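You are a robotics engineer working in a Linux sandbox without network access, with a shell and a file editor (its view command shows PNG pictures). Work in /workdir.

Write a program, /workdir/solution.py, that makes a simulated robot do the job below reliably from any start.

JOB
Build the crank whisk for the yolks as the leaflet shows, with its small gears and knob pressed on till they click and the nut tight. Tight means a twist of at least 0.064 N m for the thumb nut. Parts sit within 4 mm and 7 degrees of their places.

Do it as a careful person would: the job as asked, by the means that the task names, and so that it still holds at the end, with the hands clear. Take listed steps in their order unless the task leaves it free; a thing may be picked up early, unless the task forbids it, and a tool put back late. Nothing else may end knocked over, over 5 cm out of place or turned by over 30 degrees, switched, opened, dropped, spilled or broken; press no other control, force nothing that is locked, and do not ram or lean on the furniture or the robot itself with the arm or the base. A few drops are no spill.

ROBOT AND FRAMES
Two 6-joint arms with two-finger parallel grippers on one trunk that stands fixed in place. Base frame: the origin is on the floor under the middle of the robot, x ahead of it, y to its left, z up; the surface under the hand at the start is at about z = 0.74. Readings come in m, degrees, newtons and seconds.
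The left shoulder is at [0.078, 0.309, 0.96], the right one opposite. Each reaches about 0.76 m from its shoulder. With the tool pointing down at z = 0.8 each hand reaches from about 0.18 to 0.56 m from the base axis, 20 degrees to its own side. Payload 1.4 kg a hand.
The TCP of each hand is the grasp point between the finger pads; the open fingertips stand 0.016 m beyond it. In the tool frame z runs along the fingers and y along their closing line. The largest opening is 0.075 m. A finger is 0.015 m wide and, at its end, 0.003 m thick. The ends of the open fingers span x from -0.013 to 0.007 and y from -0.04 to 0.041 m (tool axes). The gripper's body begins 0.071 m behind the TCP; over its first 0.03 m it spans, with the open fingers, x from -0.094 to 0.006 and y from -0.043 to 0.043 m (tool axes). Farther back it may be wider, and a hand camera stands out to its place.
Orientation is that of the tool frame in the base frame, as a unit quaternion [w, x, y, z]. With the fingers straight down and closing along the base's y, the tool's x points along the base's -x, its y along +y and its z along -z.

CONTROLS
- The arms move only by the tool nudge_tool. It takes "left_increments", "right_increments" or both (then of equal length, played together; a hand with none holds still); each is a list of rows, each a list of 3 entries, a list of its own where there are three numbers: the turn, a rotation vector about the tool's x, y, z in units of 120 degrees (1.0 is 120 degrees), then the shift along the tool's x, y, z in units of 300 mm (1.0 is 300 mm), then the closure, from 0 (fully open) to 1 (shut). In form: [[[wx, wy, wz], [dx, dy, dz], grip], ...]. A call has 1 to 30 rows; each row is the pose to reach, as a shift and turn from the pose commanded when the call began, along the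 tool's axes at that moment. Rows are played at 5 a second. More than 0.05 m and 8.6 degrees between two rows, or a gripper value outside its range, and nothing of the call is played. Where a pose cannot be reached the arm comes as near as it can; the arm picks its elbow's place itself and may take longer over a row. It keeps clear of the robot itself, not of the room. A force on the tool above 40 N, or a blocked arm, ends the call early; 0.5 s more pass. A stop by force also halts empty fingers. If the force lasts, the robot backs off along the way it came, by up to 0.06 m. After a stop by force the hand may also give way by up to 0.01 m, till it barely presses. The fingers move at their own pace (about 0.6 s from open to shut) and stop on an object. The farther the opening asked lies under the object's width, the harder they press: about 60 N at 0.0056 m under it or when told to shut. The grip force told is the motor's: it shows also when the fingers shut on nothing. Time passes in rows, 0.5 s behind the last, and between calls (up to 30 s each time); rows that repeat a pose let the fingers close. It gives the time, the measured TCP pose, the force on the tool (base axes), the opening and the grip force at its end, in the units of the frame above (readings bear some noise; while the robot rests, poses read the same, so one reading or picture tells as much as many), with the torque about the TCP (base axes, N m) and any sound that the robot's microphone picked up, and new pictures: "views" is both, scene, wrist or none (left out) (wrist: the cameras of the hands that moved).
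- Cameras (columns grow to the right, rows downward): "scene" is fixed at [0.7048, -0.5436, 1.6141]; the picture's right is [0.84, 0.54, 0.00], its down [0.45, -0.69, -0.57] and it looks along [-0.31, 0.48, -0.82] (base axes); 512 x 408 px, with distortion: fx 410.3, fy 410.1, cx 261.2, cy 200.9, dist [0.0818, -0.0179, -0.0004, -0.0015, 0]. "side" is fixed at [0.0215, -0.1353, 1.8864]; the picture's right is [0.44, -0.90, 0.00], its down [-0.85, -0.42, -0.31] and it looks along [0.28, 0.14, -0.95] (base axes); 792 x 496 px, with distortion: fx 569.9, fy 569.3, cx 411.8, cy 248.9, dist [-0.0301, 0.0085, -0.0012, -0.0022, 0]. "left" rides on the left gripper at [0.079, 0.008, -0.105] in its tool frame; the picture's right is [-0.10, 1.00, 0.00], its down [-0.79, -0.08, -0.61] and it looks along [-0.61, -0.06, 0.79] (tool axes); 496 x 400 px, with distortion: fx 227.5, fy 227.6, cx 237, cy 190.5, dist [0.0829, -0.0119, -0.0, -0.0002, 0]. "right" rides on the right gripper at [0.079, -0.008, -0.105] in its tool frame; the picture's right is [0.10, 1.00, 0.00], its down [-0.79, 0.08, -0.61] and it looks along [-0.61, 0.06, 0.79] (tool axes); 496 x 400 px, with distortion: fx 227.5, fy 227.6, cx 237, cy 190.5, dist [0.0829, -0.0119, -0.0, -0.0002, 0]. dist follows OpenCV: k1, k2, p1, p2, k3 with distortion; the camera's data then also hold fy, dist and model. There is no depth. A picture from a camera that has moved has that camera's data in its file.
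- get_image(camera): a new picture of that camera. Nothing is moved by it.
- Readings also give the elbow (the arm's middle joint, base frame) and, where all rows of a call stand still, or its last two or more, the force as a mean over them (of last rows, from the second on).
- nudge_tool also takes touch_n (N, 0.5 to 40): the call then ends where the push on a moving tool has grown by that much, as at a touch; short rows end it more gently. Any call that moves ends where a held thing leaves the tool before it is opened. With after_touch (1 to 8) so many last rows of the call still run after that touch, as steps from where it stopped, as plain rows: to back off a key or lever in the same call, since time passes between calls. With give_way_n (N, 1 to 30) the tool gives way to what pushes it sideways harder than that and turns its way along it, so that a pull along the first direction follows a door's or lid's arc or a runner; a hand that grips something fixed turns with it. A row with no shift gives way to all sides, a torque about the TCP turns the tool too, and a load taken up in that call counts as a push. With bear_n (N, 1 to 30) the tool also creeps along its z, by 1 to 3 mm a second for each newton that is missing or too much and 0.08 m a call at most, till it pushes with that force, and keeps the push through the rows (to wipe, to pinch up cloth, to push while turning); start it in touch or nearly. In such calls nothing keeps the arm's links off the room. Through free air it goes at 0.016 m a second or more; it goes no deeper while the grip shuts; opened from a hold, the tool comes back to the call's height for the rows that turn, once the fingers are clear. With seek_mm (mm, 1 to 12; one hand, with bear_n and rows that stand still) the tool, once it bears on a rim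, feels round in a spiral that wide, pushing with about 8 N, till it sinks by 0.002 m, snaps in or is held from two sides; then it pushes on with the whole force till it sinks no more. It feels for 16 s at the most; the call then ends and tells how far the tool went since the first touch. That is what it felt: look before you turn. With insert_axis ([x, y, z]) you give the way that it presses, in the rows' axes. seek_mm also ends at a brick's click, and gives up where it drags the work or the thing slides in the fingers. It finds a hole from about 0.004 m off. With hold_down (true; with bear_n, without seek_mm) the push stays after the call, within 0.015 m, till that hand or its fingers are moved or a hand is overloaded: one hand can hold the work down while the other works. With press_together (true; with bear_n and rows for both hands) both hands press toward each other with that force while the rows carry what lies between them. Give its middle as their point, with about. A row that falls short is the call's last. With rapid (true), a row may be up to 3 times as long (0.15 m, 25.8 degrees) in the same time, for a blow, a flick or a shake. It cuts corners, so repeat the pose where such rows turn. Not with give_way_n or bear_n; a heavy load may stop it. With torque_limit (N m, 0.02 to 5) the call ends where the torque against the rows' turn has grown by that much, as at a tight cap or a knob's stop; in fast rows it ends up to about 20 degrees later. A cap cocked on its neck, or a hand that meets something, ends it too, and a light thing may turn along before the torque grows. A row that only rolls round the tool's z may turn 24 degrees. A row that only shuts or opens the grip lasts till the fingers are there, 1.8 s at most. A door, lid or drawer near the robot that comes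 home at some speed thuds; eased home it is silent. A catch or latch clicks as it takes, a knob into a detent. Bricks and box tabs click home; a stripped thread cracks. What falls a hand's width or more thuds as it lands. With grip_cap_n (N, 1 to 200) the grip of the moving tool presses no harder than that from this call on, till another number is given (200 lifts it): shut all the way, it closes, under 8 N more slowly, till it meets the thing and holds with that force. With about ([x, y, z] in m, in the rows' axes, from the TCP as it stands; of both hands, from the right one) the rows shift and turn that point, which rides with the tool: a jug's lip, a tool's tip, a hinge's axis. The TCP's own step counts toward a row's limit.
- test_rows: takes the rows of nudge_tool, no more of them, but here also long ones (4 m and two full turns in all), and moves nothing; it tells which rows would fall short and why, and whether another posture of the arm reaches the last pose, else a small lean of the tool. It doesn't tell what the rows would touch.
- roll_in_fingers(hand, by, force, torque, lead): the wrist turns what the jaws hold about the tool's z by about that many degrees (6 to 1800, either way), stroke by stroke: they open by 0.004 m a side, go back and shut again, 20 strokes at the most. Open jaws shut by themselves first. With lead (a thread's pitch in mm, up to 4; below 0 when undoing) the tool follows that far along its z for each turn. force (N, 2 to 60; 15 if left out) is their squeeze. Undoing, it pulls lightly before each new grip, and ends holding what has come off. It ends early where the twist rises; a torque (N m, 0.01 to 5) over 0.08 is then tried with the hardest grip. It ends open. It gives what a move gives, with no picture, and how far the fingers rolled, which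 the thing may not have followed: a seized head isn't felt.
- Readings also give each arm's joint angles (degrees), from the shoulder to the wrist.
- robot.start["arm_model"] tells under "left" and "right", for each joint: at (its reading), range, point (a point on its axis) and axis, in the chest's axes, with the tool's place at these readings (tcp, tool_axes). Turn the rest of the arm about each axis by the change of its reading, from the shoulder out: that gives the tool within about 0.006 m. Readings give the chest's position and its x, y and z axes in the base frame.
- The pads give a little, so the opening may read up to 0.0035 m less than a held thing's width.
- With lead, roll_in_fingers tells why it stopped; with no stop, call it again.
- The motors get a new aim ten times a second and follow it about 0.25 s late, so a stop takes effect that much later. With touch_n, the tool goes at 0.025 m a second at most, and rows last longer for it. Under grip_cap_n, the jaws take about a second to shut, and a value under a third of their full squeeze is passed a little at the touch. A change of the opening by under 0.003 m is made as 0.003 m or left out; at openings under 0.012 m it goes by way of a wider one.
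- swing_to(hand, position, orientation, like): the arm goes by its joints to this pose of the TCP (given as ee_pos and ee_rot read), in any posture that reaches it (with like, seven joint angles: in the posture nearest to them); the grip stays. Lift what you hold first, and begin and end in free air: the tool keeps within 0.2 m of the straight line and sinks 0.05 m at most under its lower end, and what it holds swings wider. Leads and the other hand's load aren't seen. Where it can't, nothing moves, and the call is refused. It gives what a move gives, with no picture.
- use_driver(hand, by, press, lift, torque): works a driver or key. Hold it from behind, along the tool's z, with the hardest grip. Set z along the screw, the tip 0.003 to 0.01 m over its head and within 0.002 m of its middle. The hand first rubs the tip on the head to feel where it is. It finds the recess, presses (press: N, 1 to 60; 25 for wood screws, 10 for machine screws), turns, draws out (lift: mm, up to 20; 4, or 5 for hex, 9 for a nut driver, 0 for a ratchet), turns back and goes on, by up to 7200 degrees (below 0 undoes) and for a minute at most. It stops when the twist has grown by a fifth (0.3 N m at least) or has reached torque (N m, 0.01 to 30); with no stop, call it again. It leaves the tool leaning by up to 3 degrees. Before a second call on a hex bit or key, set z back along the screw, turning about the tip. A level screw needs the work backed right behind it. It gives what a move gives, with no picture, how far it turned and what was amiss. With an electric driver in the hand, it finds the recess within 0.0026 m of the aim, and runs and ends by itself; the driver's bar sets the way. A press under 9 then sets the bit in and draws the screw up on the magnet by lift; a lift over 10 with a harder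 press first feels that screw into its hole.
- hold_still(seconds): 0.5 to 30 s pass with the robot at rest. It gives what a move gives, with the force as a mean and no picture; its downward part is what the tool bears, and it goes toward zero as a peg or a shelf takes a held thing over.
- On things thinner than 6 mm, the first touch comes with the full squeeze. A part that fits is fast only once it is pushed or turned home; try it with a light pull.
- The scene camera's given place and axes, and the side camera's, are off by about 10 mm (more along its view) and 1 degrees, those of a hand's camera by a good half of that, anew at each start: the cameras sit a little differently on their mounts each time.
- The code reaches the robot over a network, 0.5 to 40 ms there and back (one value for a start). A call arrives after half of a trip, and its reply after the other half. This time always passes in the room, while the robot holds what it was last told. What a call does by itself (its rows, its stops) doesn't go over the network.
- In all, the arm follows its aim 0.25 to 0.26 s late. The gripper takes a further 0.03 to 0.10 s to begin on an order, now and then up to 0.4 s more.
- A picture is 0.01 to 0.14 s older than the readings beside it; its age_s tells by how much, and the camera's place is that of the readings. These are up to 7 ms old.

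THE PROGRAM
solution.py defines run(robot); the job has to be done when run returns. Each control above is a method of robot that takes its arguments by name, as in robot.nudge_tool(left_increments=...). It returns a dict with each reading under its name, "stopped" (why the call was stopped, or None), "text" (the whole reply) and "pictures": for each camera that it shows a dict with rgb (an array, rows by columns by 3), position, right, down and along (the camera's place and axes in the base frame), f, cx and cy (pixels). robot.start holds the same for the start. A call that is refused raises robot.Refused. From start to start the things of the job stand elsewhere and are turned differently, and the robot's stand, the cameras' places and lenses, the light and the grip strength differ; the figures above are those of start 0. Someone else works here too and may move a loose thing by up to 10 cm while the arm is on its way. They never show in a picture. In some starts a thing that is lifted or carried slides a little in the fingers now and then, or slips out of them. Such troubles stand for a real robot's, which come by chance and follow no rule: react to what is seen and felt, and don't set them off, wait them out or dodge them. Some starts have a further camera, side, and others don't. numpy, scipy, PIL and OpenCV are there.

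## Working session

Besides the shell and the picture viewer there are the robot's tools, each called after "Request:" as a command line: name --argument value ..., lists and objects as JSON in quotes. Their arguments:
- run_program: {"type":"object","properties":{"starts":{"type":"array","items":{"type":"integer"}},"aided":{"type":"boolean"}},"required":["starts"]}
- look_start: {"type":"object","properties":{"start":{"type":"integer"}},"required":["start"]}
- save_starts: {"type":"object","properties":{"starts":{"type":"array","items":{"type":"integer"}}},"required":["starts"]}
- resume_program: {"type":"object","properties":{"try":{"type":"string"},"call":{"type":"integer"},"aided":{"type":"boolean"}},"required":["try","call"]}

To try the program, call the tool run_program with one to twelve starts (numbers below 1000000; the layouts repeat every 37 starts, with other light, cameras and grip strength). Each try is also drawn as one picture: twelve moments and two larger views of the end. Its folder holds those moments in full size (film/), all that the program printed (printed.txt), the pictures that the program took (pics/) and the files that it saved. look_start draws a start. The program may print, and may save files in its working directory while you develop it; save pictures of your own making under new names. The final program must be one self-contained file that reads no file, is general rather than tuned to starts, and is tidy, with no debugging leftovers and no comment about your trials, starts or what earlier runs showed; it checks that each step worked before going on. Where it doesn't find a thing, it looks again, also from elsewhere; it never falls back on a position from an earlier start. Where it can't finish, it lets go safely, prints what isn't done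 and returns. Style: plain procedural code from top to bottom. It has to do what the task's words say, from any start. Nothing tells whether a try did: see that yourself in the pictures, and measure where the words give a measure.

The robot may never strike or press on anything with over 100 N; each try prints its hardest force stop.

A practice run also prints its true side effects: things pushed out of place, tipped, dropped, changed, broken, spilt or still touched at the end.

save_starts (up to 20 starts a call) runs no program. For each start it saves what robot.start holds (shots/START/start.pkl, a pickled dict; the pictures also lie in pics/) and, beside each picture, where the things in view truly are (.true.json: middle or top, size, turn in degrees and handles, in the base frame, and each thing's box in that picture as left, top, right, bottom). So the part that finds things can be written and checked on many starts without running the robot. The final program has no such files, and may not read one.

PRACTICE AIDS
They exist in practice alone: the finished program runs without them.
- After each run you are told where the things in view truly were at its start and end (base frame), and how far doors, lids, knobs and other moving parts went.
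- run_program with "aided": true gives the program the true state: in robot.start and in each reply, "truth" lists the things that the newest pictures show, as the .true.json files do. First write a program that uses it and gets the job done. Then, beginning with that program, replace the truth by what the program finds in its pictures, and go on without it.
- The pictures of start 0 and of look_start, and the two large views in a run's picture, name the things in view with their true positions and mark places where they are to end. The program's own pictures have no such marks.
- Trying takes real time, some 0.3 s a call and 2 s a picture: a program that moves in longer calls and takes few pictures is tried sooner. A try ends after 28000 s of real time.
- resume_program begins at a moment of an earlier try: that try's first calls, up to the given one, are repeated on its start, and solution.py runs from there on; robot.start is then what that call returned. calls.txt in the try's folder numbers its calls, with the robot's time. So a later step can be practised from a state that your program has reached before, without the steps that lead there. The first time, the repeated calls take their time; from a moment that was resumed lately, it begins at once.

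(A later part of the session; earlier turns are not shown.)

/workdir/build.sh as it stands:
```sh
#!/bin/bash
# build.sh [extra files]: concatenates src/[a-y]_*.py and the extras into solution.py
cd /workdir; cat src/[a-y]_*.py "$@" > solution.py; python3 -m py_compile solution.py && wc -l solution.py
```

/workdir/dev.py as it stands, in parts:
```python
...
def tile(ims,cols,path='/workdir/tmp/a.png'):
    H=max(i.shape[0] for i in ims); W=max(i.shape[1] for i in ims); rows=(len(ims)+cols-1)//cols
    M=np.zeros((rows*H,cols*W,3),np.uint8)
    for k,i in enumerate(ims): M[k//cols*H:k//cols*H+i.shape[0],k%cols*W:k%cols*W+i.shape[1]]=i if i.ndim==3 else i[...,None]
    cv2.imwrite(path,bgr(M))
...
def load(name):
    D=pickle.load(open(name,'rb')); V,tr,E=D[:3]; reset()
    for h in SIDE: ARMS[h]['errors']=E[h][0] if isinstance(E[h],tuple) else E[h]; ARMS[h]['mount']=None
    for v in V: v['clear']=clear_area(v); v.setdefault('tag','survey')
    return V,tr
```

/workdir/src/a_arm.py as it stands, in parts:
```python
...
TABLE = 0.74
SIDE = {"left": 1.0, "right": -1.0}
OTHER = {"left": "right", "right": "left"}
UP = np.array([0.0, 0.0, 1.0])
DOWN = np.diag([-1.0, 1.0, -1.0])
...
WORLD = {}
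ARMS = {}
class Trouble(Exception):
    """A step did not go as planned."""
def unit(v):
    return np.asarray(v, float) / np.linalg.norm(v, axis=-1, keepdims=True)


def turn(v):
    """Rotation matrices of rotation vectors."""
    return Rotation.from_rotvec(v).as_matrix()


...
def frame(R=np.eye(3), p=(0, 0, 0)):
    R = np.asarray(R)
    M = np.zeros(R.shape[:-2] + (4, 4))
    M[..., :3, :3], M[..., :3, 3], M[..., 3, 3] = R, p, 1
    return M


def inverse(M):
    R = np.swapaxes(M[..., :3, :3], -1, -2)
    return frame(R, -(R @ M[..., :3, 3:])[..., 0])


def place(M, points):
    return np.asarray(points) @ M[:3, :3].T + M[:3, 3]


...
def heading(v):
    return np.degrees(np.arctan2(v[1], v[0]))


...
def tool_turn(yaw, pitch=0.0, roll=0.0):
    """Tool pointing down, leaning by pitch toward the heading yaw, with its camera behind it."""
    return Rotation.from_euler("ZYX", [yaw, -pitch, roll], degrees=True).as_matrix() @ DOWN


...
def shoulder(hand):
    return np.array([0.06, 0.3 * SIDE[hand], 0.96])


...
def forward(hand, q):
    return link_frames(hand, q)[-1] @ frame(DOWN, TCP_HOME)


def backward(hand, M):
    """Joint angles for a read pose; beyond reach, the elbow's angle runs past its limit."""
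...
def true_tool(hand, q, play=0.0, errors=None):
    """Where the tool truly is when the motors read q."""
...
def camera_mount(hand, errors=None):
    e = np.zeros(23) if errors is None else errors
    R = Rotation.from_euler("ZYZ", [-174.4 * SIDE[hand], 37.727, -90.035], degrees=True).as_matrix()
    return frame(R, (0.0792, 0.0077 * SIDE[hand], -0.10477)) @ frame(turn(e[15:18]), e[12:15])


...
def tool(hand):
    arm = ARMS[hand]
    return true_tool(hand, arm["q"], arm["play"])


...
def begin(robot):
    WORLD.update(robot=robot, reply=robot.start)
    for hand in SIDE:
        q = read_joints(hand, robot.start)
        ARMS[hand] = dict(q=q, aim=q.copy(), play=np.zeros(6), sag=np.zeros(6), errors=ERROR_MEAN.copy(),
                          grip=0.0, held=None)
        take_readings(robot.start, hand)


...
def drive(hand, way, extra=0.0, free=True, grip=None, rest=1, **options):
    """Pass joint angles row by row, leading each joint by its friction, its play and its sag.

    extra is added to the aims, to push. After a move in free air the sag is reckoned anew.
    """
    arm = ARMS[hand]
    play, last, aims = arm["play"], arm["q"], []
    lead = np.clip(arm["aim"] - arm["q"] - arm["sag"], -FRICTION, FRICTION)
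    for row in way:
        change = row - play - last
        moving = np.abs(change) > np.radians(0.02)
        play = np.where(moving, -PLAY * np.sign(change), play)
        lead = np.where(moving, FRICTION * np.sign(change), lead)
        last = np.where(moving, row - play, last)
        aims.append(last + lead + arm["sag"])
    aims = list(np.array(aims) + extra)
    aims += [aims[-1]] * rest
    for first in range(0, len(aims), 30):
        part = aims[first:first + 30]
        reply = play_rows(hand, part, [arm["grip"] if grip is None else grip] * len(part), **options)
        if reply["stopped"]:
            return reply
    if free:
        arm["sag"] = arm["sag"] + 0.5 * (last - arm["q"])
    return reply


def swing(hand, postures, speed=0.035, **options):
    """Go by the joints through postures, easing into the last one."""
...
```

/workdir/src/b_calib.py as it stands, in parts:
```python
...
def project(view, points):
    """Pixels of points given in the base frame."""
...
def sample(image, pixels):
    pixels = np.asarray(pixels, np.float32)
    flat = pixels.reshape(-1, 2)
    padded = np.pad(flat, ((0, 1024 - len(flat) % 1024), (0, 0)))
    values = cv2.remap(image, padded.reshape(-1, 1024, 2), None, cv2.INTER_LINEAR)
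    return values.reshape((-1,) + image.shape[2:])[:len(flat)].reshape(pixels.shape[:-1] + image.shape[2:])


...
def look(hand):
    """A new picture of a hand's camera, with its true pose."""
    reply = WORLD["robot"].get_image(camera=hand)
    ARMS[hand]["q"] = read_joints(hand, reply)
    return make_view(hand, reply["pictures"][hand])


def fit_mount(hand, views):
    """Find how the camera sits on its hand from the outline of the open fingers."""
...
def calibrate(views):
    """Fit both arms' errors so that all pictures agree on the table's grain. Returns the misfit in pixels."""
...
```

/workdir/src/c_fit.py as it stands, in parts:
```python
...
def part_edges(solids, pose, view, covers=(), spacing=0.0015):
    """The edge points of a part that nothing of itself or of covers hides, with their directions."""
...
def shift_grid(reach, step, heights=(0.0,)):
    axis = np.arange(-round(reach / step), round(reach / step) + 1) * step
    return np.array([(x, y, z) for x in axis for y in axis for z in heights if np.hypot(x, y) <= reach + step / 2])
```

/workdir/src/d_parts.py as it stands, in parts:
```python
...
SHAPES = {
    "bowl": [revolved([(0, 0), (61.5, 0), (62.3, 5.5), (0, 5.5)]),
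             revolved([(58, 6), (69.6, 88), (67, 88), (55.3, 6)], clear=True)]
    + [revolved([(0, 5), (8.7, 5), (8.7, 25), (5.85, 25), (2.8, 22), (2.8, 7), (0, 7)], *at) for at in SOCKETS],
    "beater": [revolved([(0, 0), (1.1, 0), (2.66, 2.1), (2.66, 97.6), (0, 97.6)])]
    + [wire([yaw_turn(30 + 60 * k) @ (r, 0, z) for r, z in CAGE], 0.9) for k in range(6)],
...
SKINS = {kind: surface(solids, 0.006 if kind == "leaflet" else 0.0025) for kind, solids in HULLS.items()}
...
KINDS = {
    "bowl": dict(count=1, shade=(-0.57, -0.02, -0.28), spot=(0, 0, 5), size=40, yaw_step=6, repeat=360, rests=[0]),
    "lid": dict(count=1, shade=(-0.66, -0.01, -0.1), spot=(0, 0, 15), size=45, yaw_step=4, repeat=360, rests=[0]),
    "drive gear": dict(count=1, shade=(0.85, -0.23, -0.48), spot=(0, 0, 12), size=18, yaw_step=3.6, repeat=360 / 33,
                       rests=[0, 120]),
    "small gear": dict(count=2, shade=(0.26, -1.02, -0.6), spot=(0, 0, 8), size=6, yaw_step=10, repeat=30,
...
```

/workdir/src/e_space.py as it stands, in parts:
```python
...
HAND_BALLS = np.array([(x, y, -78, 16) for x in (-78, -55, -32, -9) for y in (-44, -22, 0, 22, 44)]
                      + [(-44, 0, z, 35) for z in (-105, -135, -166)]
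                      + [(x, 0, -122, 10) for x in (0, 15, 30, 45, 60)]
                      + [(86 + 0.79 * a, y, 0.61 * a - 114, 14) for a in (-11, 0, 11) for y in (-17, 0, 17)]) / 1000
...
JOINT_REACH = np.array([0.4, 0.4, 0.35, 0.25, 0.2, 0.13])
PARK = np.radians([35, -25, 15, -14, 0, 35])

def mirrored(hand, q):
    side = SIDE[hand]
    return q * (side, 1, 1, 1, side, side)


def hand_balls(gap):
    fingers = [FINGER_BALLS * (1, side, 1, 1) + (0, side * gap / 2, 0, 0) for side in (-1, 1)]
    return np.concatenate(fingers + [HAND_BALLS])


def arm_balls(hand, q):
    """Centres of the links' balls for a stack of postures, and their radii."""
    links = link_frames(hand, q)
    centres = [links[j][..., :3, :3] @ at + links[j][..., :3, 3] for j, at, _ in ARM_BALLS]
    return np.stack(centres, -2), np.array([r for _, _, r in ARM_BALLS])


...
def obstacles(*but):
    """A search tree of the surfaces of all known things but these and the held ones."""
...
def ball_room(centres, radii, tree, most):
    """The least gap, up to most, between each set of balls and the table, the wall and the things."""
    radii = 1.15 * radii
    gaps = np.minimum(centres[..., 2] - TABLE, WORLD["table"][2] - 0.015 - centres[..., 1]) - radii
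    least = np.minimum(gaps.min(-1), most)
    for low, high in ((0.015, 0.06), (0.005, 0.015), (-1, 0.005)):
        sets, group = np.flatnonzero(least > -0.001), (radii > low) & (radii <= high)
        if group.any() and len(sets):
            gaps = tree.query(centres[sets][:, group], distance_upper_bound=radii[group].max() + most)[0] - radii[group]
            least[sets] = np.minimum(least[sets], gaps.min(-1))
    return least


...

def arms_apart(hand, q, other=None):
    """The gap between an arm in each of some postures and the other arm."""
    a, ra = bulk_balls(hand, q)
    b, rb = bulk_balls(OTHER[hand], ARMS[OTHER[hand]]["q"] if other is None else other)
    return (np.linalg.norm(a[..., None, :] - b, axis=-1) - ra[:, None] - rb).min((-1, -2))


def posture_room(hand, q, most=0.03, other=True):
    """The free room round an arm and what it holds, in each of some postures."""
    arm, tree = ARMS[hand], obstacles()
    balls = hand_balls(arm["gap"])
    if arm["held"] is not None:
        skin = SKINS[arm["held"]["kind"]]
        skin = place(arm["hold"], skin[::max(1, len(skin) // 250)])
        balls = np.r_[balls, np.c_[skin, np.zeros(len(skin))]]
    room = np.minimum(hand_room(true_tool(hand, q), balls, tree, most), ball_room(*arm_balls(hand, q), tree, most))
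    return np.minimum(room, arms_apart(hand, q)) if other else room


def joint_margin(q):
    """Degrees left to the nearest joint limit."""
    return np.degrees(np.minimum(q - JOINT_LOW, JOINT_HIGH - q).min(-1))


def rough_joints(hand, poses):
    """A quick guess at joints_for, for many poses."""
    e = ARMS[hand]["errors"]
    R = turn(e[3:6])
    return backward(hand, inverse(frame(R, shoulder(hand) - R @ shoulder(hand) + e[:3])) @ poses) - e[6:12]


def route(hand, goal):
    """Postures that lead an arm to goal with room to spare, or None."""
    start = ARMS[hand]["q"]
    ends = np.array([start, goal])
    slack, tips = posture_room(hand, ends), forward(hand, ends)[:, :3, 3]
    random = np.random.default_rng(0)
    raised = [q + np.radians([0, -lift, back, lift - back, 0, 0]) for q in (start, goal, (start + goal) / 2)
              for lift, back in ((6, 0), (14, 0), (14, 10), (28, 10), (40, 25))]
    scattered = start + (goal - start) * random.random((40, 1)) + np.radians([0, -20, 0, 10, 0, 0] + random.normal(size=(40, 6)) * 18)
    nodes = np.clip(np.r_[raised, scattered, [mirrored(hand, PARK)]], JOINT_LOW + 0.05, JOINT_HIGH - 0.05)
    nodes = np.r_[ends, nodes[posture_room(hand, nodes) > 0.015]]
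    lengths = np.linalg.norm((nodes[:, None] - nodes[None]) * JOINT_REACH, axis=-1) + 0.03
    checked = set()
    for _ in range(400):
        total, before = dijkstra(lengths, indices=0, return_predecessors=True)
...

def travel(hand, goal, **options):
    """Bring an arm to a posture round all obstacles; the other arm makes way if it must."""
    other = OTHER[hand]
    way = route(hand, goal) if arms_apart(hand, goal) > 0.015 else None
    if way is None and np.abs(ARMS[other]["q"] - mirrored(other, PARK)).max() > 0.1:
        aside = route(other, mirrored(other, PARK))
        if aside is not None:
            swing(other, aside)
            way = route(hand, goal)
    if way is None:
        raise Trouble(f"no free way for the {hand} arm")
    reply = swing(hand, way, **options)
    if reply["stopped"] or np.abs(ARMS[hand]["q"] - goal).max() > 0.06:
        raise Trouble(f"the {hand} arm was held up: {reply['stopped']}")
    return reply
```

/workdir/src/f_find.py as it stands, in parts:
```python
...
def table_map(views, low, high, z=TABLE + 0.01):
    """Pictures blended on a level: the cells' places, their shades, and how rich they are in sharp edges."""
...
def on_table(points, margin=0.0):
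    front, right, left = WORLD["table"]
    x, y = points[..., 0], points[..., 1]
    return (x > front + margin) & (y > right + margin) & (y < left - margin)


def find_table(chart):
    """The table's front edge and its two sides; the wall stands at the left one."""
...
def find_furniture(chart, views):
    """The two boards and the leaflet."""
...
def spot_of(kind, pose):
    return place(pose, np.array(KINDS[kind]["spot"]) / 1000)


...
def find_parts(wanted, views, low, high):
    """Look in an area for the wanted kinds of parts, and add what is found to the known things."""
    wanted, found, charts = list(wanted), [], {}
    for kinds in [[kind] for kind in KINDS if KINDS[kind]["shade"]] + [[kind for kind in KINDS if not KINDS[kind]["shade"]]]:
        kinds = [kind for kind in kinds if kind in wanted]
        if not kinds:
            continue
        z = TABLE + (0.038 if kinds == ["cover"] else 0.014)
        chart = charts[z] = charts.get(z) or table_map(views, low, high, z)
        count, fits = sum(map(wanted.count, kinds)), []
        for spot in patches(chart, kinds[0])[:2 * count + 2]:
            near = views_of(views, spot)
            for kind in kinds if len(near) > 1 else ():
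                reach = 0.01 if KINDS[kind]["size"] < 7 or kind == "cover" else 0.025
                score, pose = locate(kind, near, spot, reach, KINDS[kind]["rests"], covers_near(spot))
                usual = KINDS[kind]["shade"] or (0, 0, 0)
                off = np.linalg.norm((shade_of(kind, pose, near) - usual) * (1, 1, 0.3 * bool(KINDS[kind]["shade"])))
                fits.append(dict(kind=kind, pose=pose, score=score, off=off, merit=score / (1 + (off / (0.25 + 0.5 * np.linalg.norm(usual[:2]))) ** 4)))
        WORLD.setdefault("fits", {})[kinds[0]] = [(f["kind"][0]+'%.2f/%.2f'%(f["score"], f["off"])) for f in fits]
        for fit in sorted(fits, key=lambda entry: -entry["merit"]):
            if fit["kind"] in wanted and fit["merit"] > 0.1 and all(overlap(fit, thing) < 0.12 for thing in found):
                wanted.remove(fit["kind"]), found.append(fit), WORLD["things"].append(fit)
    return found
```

```bash
cd /workdir; cat > t.py <<'E'
from dev import *
import collections,re
L=[x for s in (0,1) for x in pickle.load(open(f'runs/009_start{s}/log.pkl','rb'))]
q=np.array([a for a,b in L]); ok=np.array(['every row is in reach' in b for a,b in L]); last=np.array([bool(re.search(r'\b6\b',b.split('.')[0])) for a,b in L])
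print(ok.mean()); print([b for a,b in L if 'every row' not in b][0][:400])
def own_room(hand,q):
    M=forward(hand,q); B=HAND_BALLS[::2]; c=B[:,:3]@np.swapaxes(M[:,:3,:3],1,2)+M[:,None,:3,3]
    c=np.concatenate([c,M[:,None,:3,3]],1); r=np.r_[B[:,3],.03]
    slab=np.linalg.norm(np.maximum(np.stack([c[...,0]-.15,np.abs(c[...,1])-.42,c[...,2]-.885],-1),0),axis=-1)-r
    a,ra=arm_balls(hand,q); a=np.concatenate([a[:,:4],np.broadcast_to([shoulder(hand),shoulder(hand)-UP*.04],(len(q),2,3))],1)
    own=(np.linalg.norm(c[:,:,None]-a[:,None],axis=-1)-r[:,None]-.05).min(-1)
    return slab.min(1),own.min(1)
s,o=own_room('left',q)
for m in (0,.01,.02,.03,.04):
  for j3 in (78,60,50):
    good=(np.minimum(s,o)>m)&(np.degrees(q[:,2])<j3); print(m,j3,'passed but bad',(good&~ok).sum(),'refused but fine',(~good&ok).sum(),'of',ok.sum())
good=(np.minimum(s,o)>.02)
for k in np.flatnonzero(good&~ok): print(np.degrees(q[k]).round(),forward('left',q[k])[:3,3],(s[k]*1e3).round(),(o[k]*1e3).round(),L[k][1][:60])
for r in (.16,.2,.25): print(r,[np.degrees(backward('left',frame(tool_turn(y,p),[.06+r,.3,.76]))).round() for y,p in((0,0),(90,0),(90,-20))])
E
python3 t.py
```

```text
0.8471428571428572
left hand would fall short: row 5, 6 (row 5: joint 6 at its end (1 is at the shoulder); short by 0.034 m and 125.0 degrees; another posture of the arm reaches the last pose)
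0 78 passed but bad 64 refused but fine 13 of 593
0 60 passed but bad 52 refused but fine 70 of 593
0 50 passed but bad 43 refused but fine 124 of 593
0.01 78 passed but bad 57 refused but fine 20 of 593
0.01 60 passed but bad 49 refused but fine 74 of 593
0.01 50 passed but bad 41 refused but fine 126 of 593
0.02 78 passed but bad 49 refused but fine 28 of 593
0.02 60 passed but bad 43 refused but fine 77 of 593
0.02 50 passed but bad 36 refused but fine 129 of 593
0.03 78 passed but bad 45 refused but fine 40 of 593
0.03 60 passed but bad 40 refused but fine 86 of 593
0.03 50 passed but bad 36 refused but fine 138 of 593
0.04 78 passed but bad 42 refused but fine 46 of 593
0.04 60 passed but bad 37 refused but fine 92 of 593
0.04 50 passed but bad 33 refused but fine 143 of 593
[-59.  55.  11. -18.  67. -66.] [0.36 0.12 0.86] 47.0 141.0 left hand would fall short: row 5, 6 (row 5: joint 6 at its 
[  -5.    6.   53. -135.  -72.  -70.] [0.43 0.12 0.99] 192.0 184.0 left hand would fall short: row 6 (row 6: joint 4 at its end
[ -29.   17.   61. -163.  -74. -109.] [ 0.31 -0.01  0.99] 105.0 160.0 left hand would fall short: row 5, 6 (row 5: joint 4, 6 at i
[ -35.  -34.   24.  -40.  -35. -105.] [0.26 0.08 1.14] 252.0 181.0 left hand would fall short: row 6 (row 6: joint 4 at its end
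[-62.  24. -28. -23. -34. -75.] [ 0.23 -0.14  1.07] 169.0 189.0 left hand would fall short: row 6 (row 6: joint 4 at its end
[-34.  33. -59. -18. -29. -97.] [ 0.48 -0.03  1.17] 378.0 183.0 left hand would fall short: row 6 (row 6: the arm can't take
[ -14.   48.  -58.  -49.  -18. -106.] [0.7  0.13 1.13] 476.0 216.0 left hand would fall short: row 6 (row 6: the arm is stretch
[-41.  -1.   6. -22. -43. -91.] [0.26 0.02 1.05] 164.0 185.0 left hand would fall short: row 6 (row 6: joint 4 at its end
[-47.  41. -36. -92. -69. -25.] [ 0.36 -0.23  1.15] 307.0 240.0 left hand would fall short: row 6 (row 6: the arm can't take
[  -3.   36.   26. -108.  -37. -111.] [0.57 0.2  0.83] 273.0 235.0 left hand would fall short: row 6 (row 6: joint 6 at its end
[ -31.   10.   56. -104.   54. -107.] [0.41 0.27 0.92] 126.0 160.0 left hand would fall short: row 6 (row 6: joint 6 at its end
[-60.  54. -49. -96. -62. -52.] [ 0.28 -0.34  1.13] 244.0 241.0 left hand would fall short: row 6 (row 6: the arm is stretch
[-29.  68. -65. -27.  -6. -96.] [0.61 0.03 0.89] 349.0 194.0 left hand would fall short: row 6 (row 6: the arm can't take
[ -10.   38.  -14. -130.  -74.  -37.] [0.61 0.05 1.13] 422.0 236.0 left hand would fall short: row 6 (row 6: the arm can't take
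[  -2.   20.   25. -136.  -50.  -84.] [0.6  0.18 1.08] 332.0 233.0 left hand would fall short: row 6 (row 6: the arm can't take
[  -4.  -32.   19.  -41.  -50. -106.] [0.34 0.18 1.18] 294.0 193.0 left hand would fall short: row 6 (row 6: joint 4 at its end
[ -19.   23.   36. -155.  -72.  -59.] [0.45 0.01 1.02] 228.0 213.0 left hand would fall short: row 6 (row 6: joint 4 at its end
[-43.  45. -14. -80. -66. -92.] [ 0.4  -0.2   0.95] 204.0 237.0 left hand would fall short: row 5, 6 (row 5: joint 4 at its 
[-59.  28.  37. -58.  61. -75.] [0.35 0.15 0.88] 39.0 146.0 left hand would fall short: row 6 (row 6: joint 6 at its end
[-35. -34.  57. -16.  48.  97.] [0.2  0.32 0.92] 21.0 23.0 left hand would fall short: row 6 (row 6: the arm would meet
[ -47.   33.  -13.  -48.  -40. -104.] [ 0.37 -0.14  0.95] 180.0 215.0 left hand would fall short: row 5, 6 (row 5: joint 4 at its 
[ -45.   27.   34. -157.  -24.  -79.] [ 0.44 -0.11  1.03] 191.0 214.0 left hand would fall short: row 6 (row 6: the arm can't take
[ -9. -75.  70. -91. -74. -93.] [0.2  0.13 1.13] 169.0 90.0 left hand would fall short: row 6 (row 6: joint 4 at its end
[-62.  37.  15. -22.  70. -46.] [0.35 0.11 0.94] 63.0 107.0 left hand would fall short: row 6 (row 6: joint 6 at its end
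[-73.  38. -14. -87. -45. -55.] [ 0.15 -0.31  0.99] 80.0 239.0 left hand would fall short: row 6 (row 6: the arm can't take
[-55.  49. -40. -54. -47. -55.] [ 0.33 -0.25  0.98] 175.0 220.0 left hand would fall short: row 6 (row 6: the arm can't take
[-52. -37.  34. -34.  67. -89.] [0.29 0.28 1.16] 211.0 141.0 left hand would fall short: row 6 (row 6: joint 4 at its end
[-64.  54. -62. -47. -44. -71.] [ 0.26 -0.32  1.07] 188.0 215.0 left hand would fall short: row 6 (row 6: the arm is stretch
[-41. -25.  67. -75.  -6. -90.] [0.27 0.15 0.87] 25.0 95.0 left hand would fall short: row 6 (row 6: joint 6 at its end
[ 22.  24.  55. -74.  48. -42.] [0.18 0.5  0.81] 28.0 84.0 left hand would fall short: row 6 (row 6: the arm would meet
[-50.  46. -42. -18.   5. -79.] [ 0.43 -0.05  0.96] 207.0 184.0 left hand would fall short: row 6 (row 6: joint 6 at its end
[ -55.  -11.   66. -123.   46. -109.] [0.36 0.13 1.01] 113.0 138.0 left hand would fall short: row 6 (row 6: joint 6 at its end
[-46.  28.   4. -36.  71. -78.] [0.45 0.14 1.02] 202.0 157.0 left hand would fall short: row 6 (row 6: joint 4 at its end
[-44. -27.  40. -68. -71. -85.] [ 0.17 -0.    1.1 ] 184.0 175.0 left hand would fall short: row 5, 6 (row 5: joint 4 at its 
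[ -21.   33.   39. -112.  -19. -103.] [0.49 0.13 0.79] 198.0 214.0 left hand would fall short: row 6 (row 6: joint 6 at its end
[ -52.   55.   -2.  -86.  -62. -111.] [ 0.3  -0.21  0.81] 98.0 239.0 left hand would fall short: row 5, 6 (row 5: joint 4 at its 
[-69. -12.  56. -36.  40. -63.] [0.24 0.22 0.92] 22.0 63.0 left hand would fall short: row 6 (row 6: joint 6 at its end
[ -52.  -20.   70. -131.  -23.  -92.] [ 0.27 -0.01  1.02] 92.0 125.0 left hand would fall short: row 6 (row 6: joint 6 at its end
[-47. -37.  58. -31.  62. -93.] [0.27 0.32 1.03] 91.0 50.0 left hand would fall short: row 6 (row 6: joint 6 at its end
[-34.  51.  20. -92.  64. -97.] [0.49 0.21 0.82] 199.0 190.0 left hand would fall short: row 6 (row 6: joint 6 at its end
[-51.  37. -25. -75. -43. -58.] [ 0.38 -0.23  1.05] 252.0 234.0 left hand would fall short: row 6 (row 6: the arm can't take
[-67.  34. -39. -61. -61. -39.] [ 0.15 -0.26  1.16] 208.0 226.0 left hand would fall short: row 6 (row 6: the arm can't take
[-75.  51. -11. -61.  78. -73.] [ 0.34 -0.1   0.94] 31.0 141.0 left hand would fall short: row 6 (row 6: joint 4 at its end
[ -40.   42.    4. -109.  -33.  -85.] [ 0.5  -0.14  0.91] 235.0 241.0 left hand would fall short: row 6 (row 6: the arm can't take
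[  -4.   28.  -31.  -57.  -47. -104.] [0.63 0.17 1.16] 440.0 223.0 left hand would fall short: row 6 (row 6: the arm can't take
[-30. -24.  47. -29. -18. -84.] [0.21 0.2  0.91] 39.0 73.0 left hand would fall short: row 6 (row 6: the arm would meet
[-56.  78. -37. -97.  49. -92.] [ 0.54 -0.14  0.82] 188.0 223.0 left hand would fall short: row 6 (row 6: the arm is stretch
[ -44.   30.   52.  -87.   60. -100.] [0.37 0.24 0.84] 59.0 158.0 left hand would fall short: row 6 (row 6: joint 6 at its end
[ -28.  -23.   70.  -69.   61. -102.] [0.3  0.36 0.96] 50.0 73.0 left hand would fall short: row 6 (row 6: joint 6 at its end
0.16 [array([  0.,  12.,  61., -73.,  -0.,   0.]), array([ 15.,   6.,  70., -76.,  -0.,  75.]), array([ 32.,  20.,  63., -71., -17.,  57.])]
0.2 [array([  0.,  19.,  52., -70.,  -0.,   0.]), array([ 12.,  12.,  61., -73.,  -0.,  78.]), array([ 26.,  24.,  55., -69., -18.,  62.])]
0.25 [array([  0.,  26.,  39., -65.,  -0.,   0.]), array([ 10.,  20.,  49., -69.,  -0.,  80.]), array([ 21.,  29.,  44., -65., -19.,  67.])]
```

```bash
cd /workdir; cat > t.py <<'E'
from dev import *
import collections,re
L=[x for s in (0,1) for x in pickle.load(open(f'runs/009_start{s}/log.pkl','rb'))]
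L=[x for x in L if 'every row' in x[1] or 'would meet' in x[1]]
q=np.array([a for a,b in L]); ok=np.array(['every row is in reach' in b for a,b in L])
print(collections.Counter(re.sub(r'[\d.]+','#',b) for a,b in L if 'meet' in b).most_common(3))
def own_room(hand,q,X,Z,Y):
    M=forward(hand,q); B=hand_balls(.075)[::3]; B=np.r_[B,HAND_BALLS]; c=B[:,:3]@np.swapaxes(M[:,:3,:3],1,2)+M[:,None,:3,3]; r=B[:,3]
    slab=np.linalg.norm(np.maximum(np.stack([c[...,0]-X,np.abs(c[...,1])-Y,c[...,2]-Z],-1),0),axis=-1)-r
    a,ra=arm_balls(hand,q); a=np.concatenate([a[:,:4],np.broadcast_to([shoulder(hand),shoulder(hand)-UP*.04],(len(q),2,3))],1)
    own=(np.linalg.norm(c[:,:,None]-a[:,None],axis=-1)-r[:,None]-.05).min(-1)
    return slab.min(1),own.min(1)
s,o=own_room('left',q,.15,.885,.42)
print('meet',sorted(zip((s[~ok]*1e3).round().astype(int).tolist(),(o[~ok]*1e3).round().astype(int).tolist())))
k=ok&(np.minimum(s,o)<.025); print('fine',sorted(zip((s[k]*1e3).round().astype(int).tolist(),(o[k]*1e3).round().astype(int).tolist())))
R=[]
for X in (.11,.13,.14,.15,.16,.17):
  for Z in (.85,.87,.885,.9):
    for Y in (.36,.42,.5):
      s,o=own_room('left',q,X,Z,Y)
      for m in (.005,.01,.02,.03):
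        for n in (0,.015,.03):
          g=(s>m)&(o>n); R.append((3*(g&~ok).sum()+(~g&ok).sum(),(g&~ok).sum(),X,Z,Y,m,n))
for r in sorted(R)[:6]: print(*r)
E
python3 t.py
```

```text
[("left hand would fall short: row #, # (row #: the arm would meet the robot's body; short by # m and # degrees; no clear posture reaches the last pose from here)", 9), ("left hand would fall short: row # (row #: the arm would meet the robot's body; short by # m and # degrees; no clear posture reaches the last pose from here; it does with the tool turned by [-#, #, -#] degrees about the base axes)", 7), ("left hand would fall short: row #, #, # (row #: the arm would meet the robot's body; short by # m and # degrees; no clear posture reaches the last pose from here)", 6)]
meet [(-35, -30), (-35, 2), (-35, 20), (-35, 21), (-35, 23), (-35, 30), (-35, 35), (-29, 39), (-26, -29), (-23, -18), (-16, -41), (-16, -35), (-16, -10), (-16, 22), (-16, 39), (-16, 48), (-16, 140), (-15, 38), (-14, 7), (-14, 15), (-14, 34), (-14, 35), (-14, 38), (-14, 41), (-14, 55), (-14, 55), (-14, 232), (-13, -19), (-11, 35), (-11, 112), (-10, 69), (-7, 59), (-7, 91), (-6, 45), (-6, 74), (-3, 108), (-2, 16), (5, 47), (6, 47), (7, 11), (10, 111), (15, -3), (21, 9), (24, 84), (26, -43), (27, 68), (31, 0), (50, -2), (51, -16), (52, 17), (102, -24)]
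fine [(-14, 46), (-14, 203), (-12, 233), (-8, 89), (-7, 12), (-5, 25), (-4, 57), (-2, 17), (-2, 78), (-1, 16), (2, 69), (3, 66), (4, 147), (6, 37), (6, 47), (7, 60), (7, 103), (8, 147), (12, 34), (16, 17), (17, 34), (17, 234), (19, 41), (21, 124), (21, 229), (22, 63), (22, 81), (23, 157), (24, 119), (25, 220), (37, 23), (46, 0), (59, 21), (69, -14), (95, -20), (118, -2)]
25 4 0.17 0.85 0.42 0.005 0.015
25 6 0.16 0.85 0.42 0.005 0.015
27 2 0.17 0.85 0.42 0.005 0.03
27 4 0.16 0.85 0.42 0.005 0.03
27 7 0.15 0.85 0.42 0.005 0.015
29 3 0.17 0.87 0.42 0.005 0.015
```

```bash
cd /workdir; python3 - <<'E'
s=open('src/e_space.py').read()
s=s.replace('''    gaps = np.minimum(centres[..., 2] - TABLE, WORLD["table"][2] - 0.015 - centres[..., 1]) - radii
''','''    gaps = np.minimum(centres[..., 2] - WORLD["floor"], WORLD["table"][2] - 0.015 - centres[..., 1]) - radii
''')
s=s.replace('''def arms_apart(''','''def body_room(hand, q):
    """The gap between a hand and the robot's own stand and upper arm, beyond what the robot keeps free itself."""
    M, balls = forward(hand, q), np.r_[HAND_BALLS, [(-0.006, y, -0.003, 0.019) for y in (-0.025, 0.025)]]
    centres = balls[:, :3] @ np.swapaxes(M[..., :3, :3], -1, -2) + M[..., None, :3, 3]
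    stand = np.linalg.norm(np.maximum(np.abs(centres - (0, 0, 0.6)) - (0.165, 0.42, 0.25), 0), axis=-1) - 0.005
    upper = np.linalg.norm(centres[..., None, :] - arm_balls(hand, q)[0][..., None, :4, :], axis=-1).min(-1) - 0.07
    base = np.linalg.norm(centres - shoulder(hand) + 0.02 * UP, axis=-1) - 0.08
    return (np.min([stand, upper, base], 0) - balls[:, 3]).min(-1)


def arms_apart(''')
s=s.replace('''    return np.minimum(room, arms_apart(hand, q)) if other else room
''','''    room = np.where(body_room(hand, q) > 0, room, -1)
    return np.minimum(room, arms_apart(hand, q)) if other else room
''')
open('src/e_space.py','w').write(s)
s=open('src/a_arm.py').read()
s=s.replace('''    for first in range(0, len(aims), 30):
        part = aims[first:first + 30]
''','''    for part in np.array_split(aims, (len(aims) + 23) // 24):
''')
s=s.replace('''    WORLD.update(robot=robot, reply=robot.start)
''','''    WORLD.update(robot=robot, reply=robot.start, things=[], floor=TABLE, random=np.random.default_rng(0))
''')
s=s.replace('''    """Tool pointing down, leaning by pitch toward the heading yaw, with its camera behind it."""''','''    """Tool pointing down, leaning by pitch toward the heading yaw, with its camera behind it."""''')
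open('src/a_arm.py','w').write(s)
E
```

```text
(no output)
```

```bash
cd /workdir; cat > src/g_look.py <<'E'


# Postures of the left arm, high over the table, that tell the errors of its joints apart.
SURVEY = np.radians([[49, 12, 14, -31, -39, 71], [40, 28, -13, -20, -27, 62], [32, 25, -16, -26, -1, 50],
                     [30, 23, 10, -18, 27, -53], [19, 48, -28, -23, 34, -72], [23, 38, -34, -18, 6, -79],
                     [-9, -30, 39, -30, -11, -89], [-48, 39, -22, -31, 35, -60], [-35, 44, -38, -14, -1, -66],
                     [-30, 38, -16, -19, 31, -76], [-25, 41, -20, -16, 30, -65], [-6, 32, -27, -26, 0, 11],
                     [-17, 17, 10, -21, -31, 74], [-48, 14, 6, -18, 7, 89]])


def view_postures(hand, points, near, far):
    """Random postures in which a hand's camera sees one of the points past its fingers, and the camera's poses."""
    random, count = WORLD["random"], len(points)
    wrist = np.radians(random.uniform((-15, -85, -65, -105), (15, 35, 65, 105), (count, 4)))
    wrist[:, 0] += np.radians(heading((points - shoulder(hand)).T))
    R = Rotation.from_euler("ZYX", wrist[:, :3]).as_matrix() @ turn(wrist[:, 3:] * UP) @ DOWN
    sight = unit(random.uniform((-0.38, -0.25, 1), (-0.16, 0.25, 1), (count, 3))) * random.uniform(near, far, (count, 1))
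    q = rough_joints(hand, frame(R, points - np.einsum("nij,nj->ni", R, sight + camera_mount(hand)[:3, 3])))
    q = q[joint_margin(q) > 5]
    return q, true_tool(hand, q) @ camera_mount(hand, ARMS[hand]["errors"])


def placed_balls(hand):
    """Centres and radii of the balls that fill an arm as it stands."""
    balls = hand_balls(ARMS[hand]["gap"])
    centres, radii = arm_balls(hand, ARMS[hand]["q"])
    return np.r_[place(tool(hand), balls[:, :3]), centres], np.r_[balls[:, 3], radii]


def look_past(hand, farthest=1.0):
    """A picture in which what the other arm hides, up to some distance, is left out."""
    view = look(hand)
    centres, radii = placed_balls(OTHER[hand])
    depths = (centres - view["camera"][:3, 3]) @ view["camera"][:3, 2]
    near = (depths > 0.03) & (np.linalg.norm(centres - view["camera"][:3, 3], axis=1) < farthest)
    sizes = 1.5 + 1.2 * view["lens"]["f"] * radii[near] / depths[near]
    for spot, size in zip(np.round(8 * project(view, centres[near])), np.round(8 * sizes)):
        cv2.circle(view["clear"], (int(spot[0]), int(spot[1])), int(size), 0, -1, shift=3)
    return view


def open_sight(eyes, points, centres, radii):
    """The share of some points that balls do not hide, for each of some eyes."""
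    sight = points - eyes[:, None]
    lengths = np.linalg.norm(sight, axis=-1, keepdims=True)
    along = (sight / lengths) @ np.swapaxes(centres - eyes[:, None], 1, 2)
    aside = ((centres - eyes[:, None]) ** 2).sum(-1)[:, None] - along ** 2
    return 1 - ((aside < (1.2 * radii) ** 2) & (along > 0) & (along < lengths)).any(-1).mean(-1)


def peer(hands, points, distance, slope, unlike=None, subject=None, beside=()):
    """Bring the best placed free camera to see some points, and return its hand.

    slope is the wanted angle of the view under the level; unlike is a camera whose view this one
    should cross; beside are postures of the other arm to keep clear of.
    """
    middle, options = (points.min(0) + points.max(0)) / 2, []
    others = obstacles(subject).data
    others = others[(np.linalg.norm(others - middle, axis=1) < distance) & (others[:, 2] > points[:, 2].min() + 0.01)]
    others = others[::max(1, len(others) // 300)]
    for hand in hands:
        q, cameras = view_postures(hand, np.tile(middle, (2500, 1)), distance, 1.7 * distance)
        sight = middle - cameras[:, :3, 3]
        length = np.linalg.norm(sight, axis=1)
        merit = distance / length / (1 + ((np.degrees(np.arcsin(-sight[:, 2] / length)) - slope) / 25) ** 2)
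        merit /= 1 + 0.4 * np.linalg.norm((q - ARMS[hand]["q"]) * JOINT_REACH, axis=1)
        if unlike is not None:
            merit *= 0.15 + np.cross(unit(sight * (1, 1, 0)), unit((middle - unlike[:3, 3]) * (1, 1, 0)))[:, 2] ** 2
        for other in beside:
            merit *= arms_apart(hand, q, other) > 0.015
        best = np.argsort(-merit)[:min(250, np.count_nonzero(merit))]
        best = best[posture_room(hand, q[best], other=False) > 0.015][:60]
        centres, radii = placed_balls(OTHER[hand]) if len(beside) else (np.zeros((0, 3)), np.zeros(0))
        shown = open_sight(cameras[best, :3, 3], points, np.r_[centres, others], np.r_[radii, np.full(len(others), 0.002)])
        options += [(-merit[k] * (0.05 + share) ** 1.5, hand, k, q[k]) for k, share in zip(best, shown)]
    for _, hand, _, q in sorted(options)[:6]:
        if travel(hand, q, make_way=not len(beside), rest=2):
            return hand
    raise Trouble("no camera can get a view")


def skin_points(kind, pose, count=40):
    return place(pose, SKINS[kind][np.linspace(0, len(SKINS[kind]) - 1, count).astype(int)])


def free_hands():
    return [hand for hand in SIDE if ARMS[hand]["held"] is None]


def close_views(thing, slope=50):
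    """Two close pictures of a thing from different sides."""
    points, views = skin_points(thing["kind"], thing["pose"]), []
    distance = 0.15 + 0.45 * np.ptp(SKINS[thing["kind"]], axis=0).max()
    beside = [arm["q"] for arm in ARMS.values() if arm["held"] is not None]
    for _ in range(2):
        hand = peer(free_hands(), points, distance, slope, views[0]["camera"] if views else None, thing, beside)
        views.append(look_past(hand))
    return views


def table_cells(step):
    """Places on the table within reach and in front of the leaflet."""
    cells = shift_grid(1.2, step, [TABLE])
    reach = np.min([np.linalg.norm((cells - shoulder(hand))[:, :2], axis=1) for hand in SIDE], 0)
    keep = on_table(cells, 0.005) & (reach < 0.73)
    for thing in WORLD["things"]:
        if thing["kind"] == "leaflet":
            own = place(inverse(thing["pose"]), cells)
            keep &= (own[:, 2] > 0) | (np.abs(own[:, 0]) > 0.21)
    return cells[keep]


def sweep(cells):
    """Pictures from above all parts that show each of some places twice."""
    WORLD["floor"] = TABLE + 0.09
    options, qualities, chosen, views = [], [], {hand: [] for hand in SIDE}, []
    for hand in free_hands():
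        q, cameras = view_postures(hand, cells[WORLD["random"].integers(len(cells), size=3000)], 0.21, 0.3)
        low = np.flatnonzero(true_tool(hand, q)[:, 2, 3] > TABLE + 0.12)[:500]
        for k in low[posture_room(hand, q[low], other=False) > 0.02]:
            sight = cells - cameras[k, :3, 3]
            length = np.linalg.norm(sight, axis=1)
            clear = sample(ARMS[hand]["clear"], project(dict(lens=ARMS[hand]["lens"], camera=cameras[k]), cells + 0.01 * UP))
            qualities.append(clear * np.minimum(0.28 / length, 1) ** 4 * (sight[:, 2] < -0.5 * length))
            options.append((hand, q[k]))
    need = np.full(len(cells), 2.0)
    for _ in range(20 if options else 0):
        gains = (np.minimum(qualities, need) * need).sum(1)
        if gains.max() < min(8, 0.15 * len(cells)):
            break
        hand, q = options[gains.argmax()]
        chosen[hand].append(q)
        need = np.maximum(need - qualities[gains.argmax()], 0)
        qualities[gains.argmax()] *= 0
    try:
        for hand, postures in chosen.items():
            while postures:
                nearest = np.linalg.norm((postures - ARMS[hand]["q"]) * JOINT_REACH, axis=1).argmin()
                if travel(hand, postures.pop(nearest), grip=0.0, rest=2):
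                    views.append(look_past(hand))
    finally:
        WORLD["floor"] = TABLE
    return views


def missing_kinds():
    known = [thing["kind"] for thing in WORLD["things"]]
    return [kind for kind, spec in KINDS.items() for _ in range(spec["count"] - known.count(kind))]


def survey():
    """Calibrate both arms on the table's grain, then find the table, the furniture and the parts."""
    views = []
    for hand in ("right", "left"):
        swing(OTHER[hand], mirrored(OTHER[hand], PARK))
        for k, q in enumerate(SURVEY):
            swing(hand, mirrored(hand, q), grip=float(k % 2), rest=2)
            views.append(look(hand))
    swing("left", PARK, grip=0.0)
    calibrate(views)
    for hand in SIDE:
        fit_mount(hand, views)
    if calibrate(views) > 1.5:
        raise Trouble("the cameras could not be calibrated")
    for view in views[::2]:
        ARMS[view["hand"]].update(lens=view["lens"], clear=cv2.erode(view["clear"], np.ones((15, 15))))
    area = (0.1, -0.75), (0.95, 0.95)
    chart = table_map(views, *area)
    find_table(chart)
    find_furniture(chart, views)
    views += sweep(table_cells(0.03))
    misfit = calibrate(views)
    WORLD["things"].clear()
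    chart = table_map(views, *area)
    find_table(chart)
    find_furniture(chart, views)
    keep_survey(views, misfit)  #dev
    find_parts(missing_kinds(), views, *area)
E
python3 - <<'E'
s=open('/workdir/src/e_space.py').read()
i=s.index('def travel(')
s=s[:i]+'''def travel(hand, goal, make_way=True, **options):
    """Bring an arm to a posture round all obstacles; the other arm makes way if it must. False if there is no way."""
    other = OTHER[hand]
    way = route(hand, goal) if arms_apart(hand, goal) > 0.01 else None
    if way is None and make_way and np.abs(ARMS[other]["q"] - mirrored(other, PARK)).max() > 0.1:
        if travel(other, mirrored(other, PARK), False):
            way = route(hand, goal)
    if way is None:
        return False
    reply = swing(hand, way, **options)
    if reply["stopped"]:
        raise Trouble(f"the {hand} arm was stopped on its way: {reply['stopped']}")
    return np.abs(ARMS[hand]["q"] - goal).max() < 0.06
'''
s=s.replace('''    random = np.random.default_rng(0)
    raised''','''    random = WORLD["random"]
    raised''')
s=s.replace('PARK = np.radians([35, -25, 15, -14, 0, 35])','PARK = np.radians([40, -20, 15, -17, 0, 40])')
open('/workdir/src/e_space.py','w').write(s)
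s=open('/workdir/src/f_find.py').read()
s=s.replace('''        WORLD.setdefault("fits", {})[kinds[0]] = [(f["kind"][0]+'%.2f/%.2f'%(f["score"], f["off"])) for f in fits]
''','''        WORLD.setdefault("fits", {})[kinds[0]] = [(f["kind"][0]+'%.2f/%.2f'%(f["score"], f["off"])) for f in fits]  #dev
''')
open('/workdir/src/f_find.py','w').write(s)
E
cat > src/zdev.py <<'E'


# ---- dev helpers
import pickle, time, json, os, glob, traceback
np.set_printoptions(precision=2, suppress=True, linewidth=200)
DEV = dict(calls=0, n=0, t0=time.time())
class Counted:
    def __init__(s, r): s.r = r; s.start = r.start; s.Refused = r.Refused
    def __getattr__(s, k):
        f = getattr(s.r, k)
        def g(**a):
            DEV['calls'] += 1; r = f(**a); DEV['time'] = r.get('time_s', 0)
            if 'truth' in r: DEV['truth'] = r['truth']
            if r['stopped'] or 'out of reach' in r['text'] or 'ound' in r['text'] or k not in ('nudge_tool', 'get_image'):
                note('  >', k, ' | '.join(l for l in r['text'].split('\n') if not l.startswith(('left_', 'right_', 'chest', 'time_s')))[:400])
            return r
        return g
def note(*a):
    with open('log.txt', 'a') as f: print(f"[{DEV['calls']} {time.process_time():.0f}s]", *[round(float(x), 3) if isinstance(x, (float, np.floating)) else x for x in a], file=f)
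def slim(V): return [{k: x for k, x in v.items() if k not in ('features', 'matches', 'fields', 'clear')} for v in V]
def keep_survey(V, misfit):
    note('survey', len(V), misfit); tr = WORLD['robot'].start.get('truth')
    if tr is None: return
    for t in WORLD['robot'].get_image(camera='scene')['truth']:
        if not any(u['name'] == t['name'] and np.linalg.norm(np.subtract(u['centre'], t['centre'])) < .01 for u in tr): tr.append(t)
    pickle.dump((slim(V), tr, {h: (ARMS[h]['errors'], ARMS[h]['mount']) for h in SIDE}), open('survey.pkl', 'wb'))
def checkpoint(tag):
    W = {k: v for k, v in WORLD.items() if k not in ('robot', 'reply', 'trees')}
    pickle.dump((W, ARMS, DEV.get('time')), open(f"ck_{DEV['calls']}.pkl", 'wb')); note('CHECKPOINT', tag)
def restore(robot):
    """After resume_program: load the checkpoint that fits robot.start."""
    t = robot.start['time_s']
    if t < 5: return False
    best = (9,)
    for f in glob.glob('/workdir/runs/*/calls.txt'):
        for c in glob.glob(os.path.dirname(f) + '/ck_*.pkl'):
            W, A, T = pickle.load(open(c, 'rb'))
            d = sum(np.linalg.norm(forward(h, A[h]['q'])[:3, 3] - robot.start[h + '_ee_pos']) for h in SIDE) + 1e-4 * abs(T - t) if abs(T - t) < 3 else 9
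            if d < best[0]: best = (d, c, W, A)
    WORLD.update(best[2]); ARMS.update(best[3]); DEV['calls'] = int(best[1].split('_')[-1][:-4]); note('restored', best[:2]); return True
def virt(v, P, size, px=300, gamma=.75):
    eye = v['camera'][:3, 3]; d = unit(P - eye); r = unit(np.cross(d, UP)); dn = np.cross(d, r); a = (np.arange(px) - px / 2 + .5) * size / px
    uv = project(v, P + a[None, :, None] * r + a[:, None, None] * dn).astype(np.float32)
    im = cv2.remap(v['rgb'], uv, None, cv2.INTER_CUBIC); im = (255 * (im / 255) ** gamma).astype(np.uint8)
    def to(Q):
        X = np.asarray(Q) - eye; X = X / (X @ d)[..., None] * np.linalg.norm(P - eye); return np.stack([X @ r, X @ dn], -1) * px / size + px / 2 - .5
    return im, to
def snap(tag, views, items, centre=None, size=None):
    """Save the views, with the edges of (kind, pose) items drawn in, and the data."""
    DEV['n'] += 1; name = f"s{DEV['calls']:04d}_{tag.replace(' ', '')}"; ims = []
    centre = spot_of(*items[0]) if centre is None else centre; size = size or max(.07, 1.3 * np.ptp(SKINS[items[0][0]], axis=0).max())
    for v in views:
        im, to = virt(v, centre, size); raw = im.copy()
        for (kind, pose), col in zip(items, [(255, 0, 255), (255, 255, 0), (0, 255, 0)]):
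            P, _ = part_edges(SHAPES[kind], pose, v, [(SHAPES[k], M) for k, M in items if M is not pose]); P = P[sample(v['clear'], project(v, P)) > .99]
            for p in to(P): cv2.circle(im, tuple(int(c) for c in np.round(p * 8)), 6, col, -1, cv2.LINE_AA, 3)
        cv2.putText(im, name[1:] + ' ' + v['hand'][0], (3, 12), 0, .4, (255, 255, 0)); ims += [raw, im]
    cv2.imwrite(name + '.jpg', np.concatenate(ims, 1)[..., ::-1])
    V = [dict({k: x for k, x in v.items() if k != 'fields'}, clear=v['clear'].astype(np.uint8), rgb=cv2.imencode('.png', v['rgb'])[1]) for v in views]
    import gzip; pickle.dump((V, items, WORLD['things'], WORLD['table'], DEV.get('truth')), gzip.open(name + '.pgz', 'wb', 1))
E
cat > src/exp6.py <<'E'

def run(robot):
    robot = Counted(robot); begin(robot); survey(); checkpoint('survey'); print(missing_kinds(), len(WORLD['things']))
E
./build.sh src/zdev.py src/exp6.py; df -h /workdir | tail -1; rm tmp/cal*.pkl; du -sh runs
```

```text
1527 solution.py
/dev/vda        252G  3.1G   79G   4% /
1.2G	runs
```

Request:
run_program --starts '[3,15]' --aided true

```text
start 3: the program ran to its end; ended at 193 s after 100 calls; force stops 0; side effects: none; picture: runs/010_start3/film.png
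truly, at the start (base frame, m): beating bowl middle [0.548, 0.13, 0.784], turned -90.0 degrees; wire beater middle [0.402, 0.479, 0.756], turned 70.0 degrees; wire beater middle [0.41, 0.073, 0.755], turned -133.0 degrees; gear lid middle [0.625, 0.431, 0.789], turned -61.0 degrees; drive gear middle [0.496, -0.319, 0.773], turned 104.0 degrees; gear cover middle [0.668, -0.064, 0.767], turned 109.0 degrees; crank arm middle [0.67, 0.119, 0.75], turned 123.0 degrees; small gear middle [0.526, 0.014, 0.748], turned 8.0 degrees; small gear middle [0.467, -0.04, 0.758], turned -150.0 degrees; thumb nut middle [0.51, -0.151, 0.757], turned -44.0 degrees; crank knob middle [0.708, -0.412, 0.752], turned -60.0 degrees; beater board middle [0.552, 0.397, 0.753], turned -107.0 degrees; gear board middle [0.583, -0.17, 0.745], turned -89.0 degrees
truly, at the end (base frame, m): beating bowl middle [0.548, 0.13, 0.784], turned -90.0 degrees; wire beater middle [0.402, 0.479, 0.756], turned 70.0 degrees; wire beater middle [0.41, 0.073, 0.755], turned -133.0 degrees; gear lid middle [0.625, 0.431, 0.789], turned -61.0 degrees; drive gear middle [0.496, -0.319, 0.773], turned 104.0 degrees; gear cover middle [0.668, -0.064, 0.767], turned 109.0 degrees; crank arm middle [0.67, 0.119, 0.75], turned 123.0 degrees; small gear middle [0.526, 0.014, 0.748], turned 8.0 degrees; small gear middle [0.467, -0.04, 0.758], turned -150.0 degrees; thumb nut middle [0.51, -0.151, 0.757], turned -44.0 degrees; crank knob middle [0.708, -0.412, 0.752], turned -60.0 degrees; beater board middle [0.552, 0.397, 0.753], turned -107.0 degrees; gear board middle [0.583, -0.17, 0.745], turned -89.0 degrees
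[] 13

start 15: the program ran to its end; ended at 190 s after 101 calls; force stops 0; side effects: none; picture: runs/010_start15/film.png
truly, at the start (base frame, m): beating bowl middle [0.506, 0.217, 0.784], turned -65.0 degrees; wire beater middle [0.547, 0.686, 0.756], turned -84.0 degrees; wire beater middle [0.343, 0.178, 0.755], turned 98.0 degrees; gear lid middle [0.589, 0.474, 0.789], turned 180.0 degrees; drive gear middle [0.458, -0.12, 0.776], turned -97.0 degrees; gear cover middle [0.613, -0.02, 0.767], turned 35.0 degrees; crank arm middle [0.526, -0.228, 0.75], turned 1.0 degrees; small gear middle [0.615, -0.192, 0.758], turned -8.0 degrees; small gear middle [0.317, 0.116, 0.748], turned -163.0 degrees; thumb nut middle [0.673, -0.239, 0.747], turned -137.0 degrees; crank knob middle [0.467, 0.078, 0.752], turned 127.0 degrees; beater board middle [0.529, 0.549, 0.753], turned -100.0 degrees
truly, at the end (base frame, m): beating bowl middle [0.506, 0.217, 0.784], turned -65.0 degrees; wire beater middle [0.547, 0.686, 0.756], turned -84.0 degrees; wire beater middle [0.343, 0.178, 0.755], turned 98.0 degrees; gear lid middle [0.589, 0.474, 0.789], turned 180.0 degrees; drive gear middle [0.458, -0.12, 0.776], turned -97.0 degrees; gear cover middle [0.613, -0.02, 0.767], turned 35.0 degrees; crank arm middle [0.526, -0.228, 0.75], turned 1.0 degrees; small gear middle [0.615, -0.192, 0.758], turned -8.0 degrees; small gear middle [0.317, 0.116, 0.748], turned -163.0 degrees; thumb nut middle [0.673, -0.239, 0.747], turned -137.0 degrees; crank knob middle [0.467, 0.078, 0.752], turned 127.0 degrees; gear board middle [0.515, -0.079, 0.745], turned -95.0 degrees; whisk leaflet middle [0.854, 0.214, 0.873], turned -89.0 degrees; beater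 board middle [0.529, 0.549, 0.753], turned -100.0 degrees
[] 13
```

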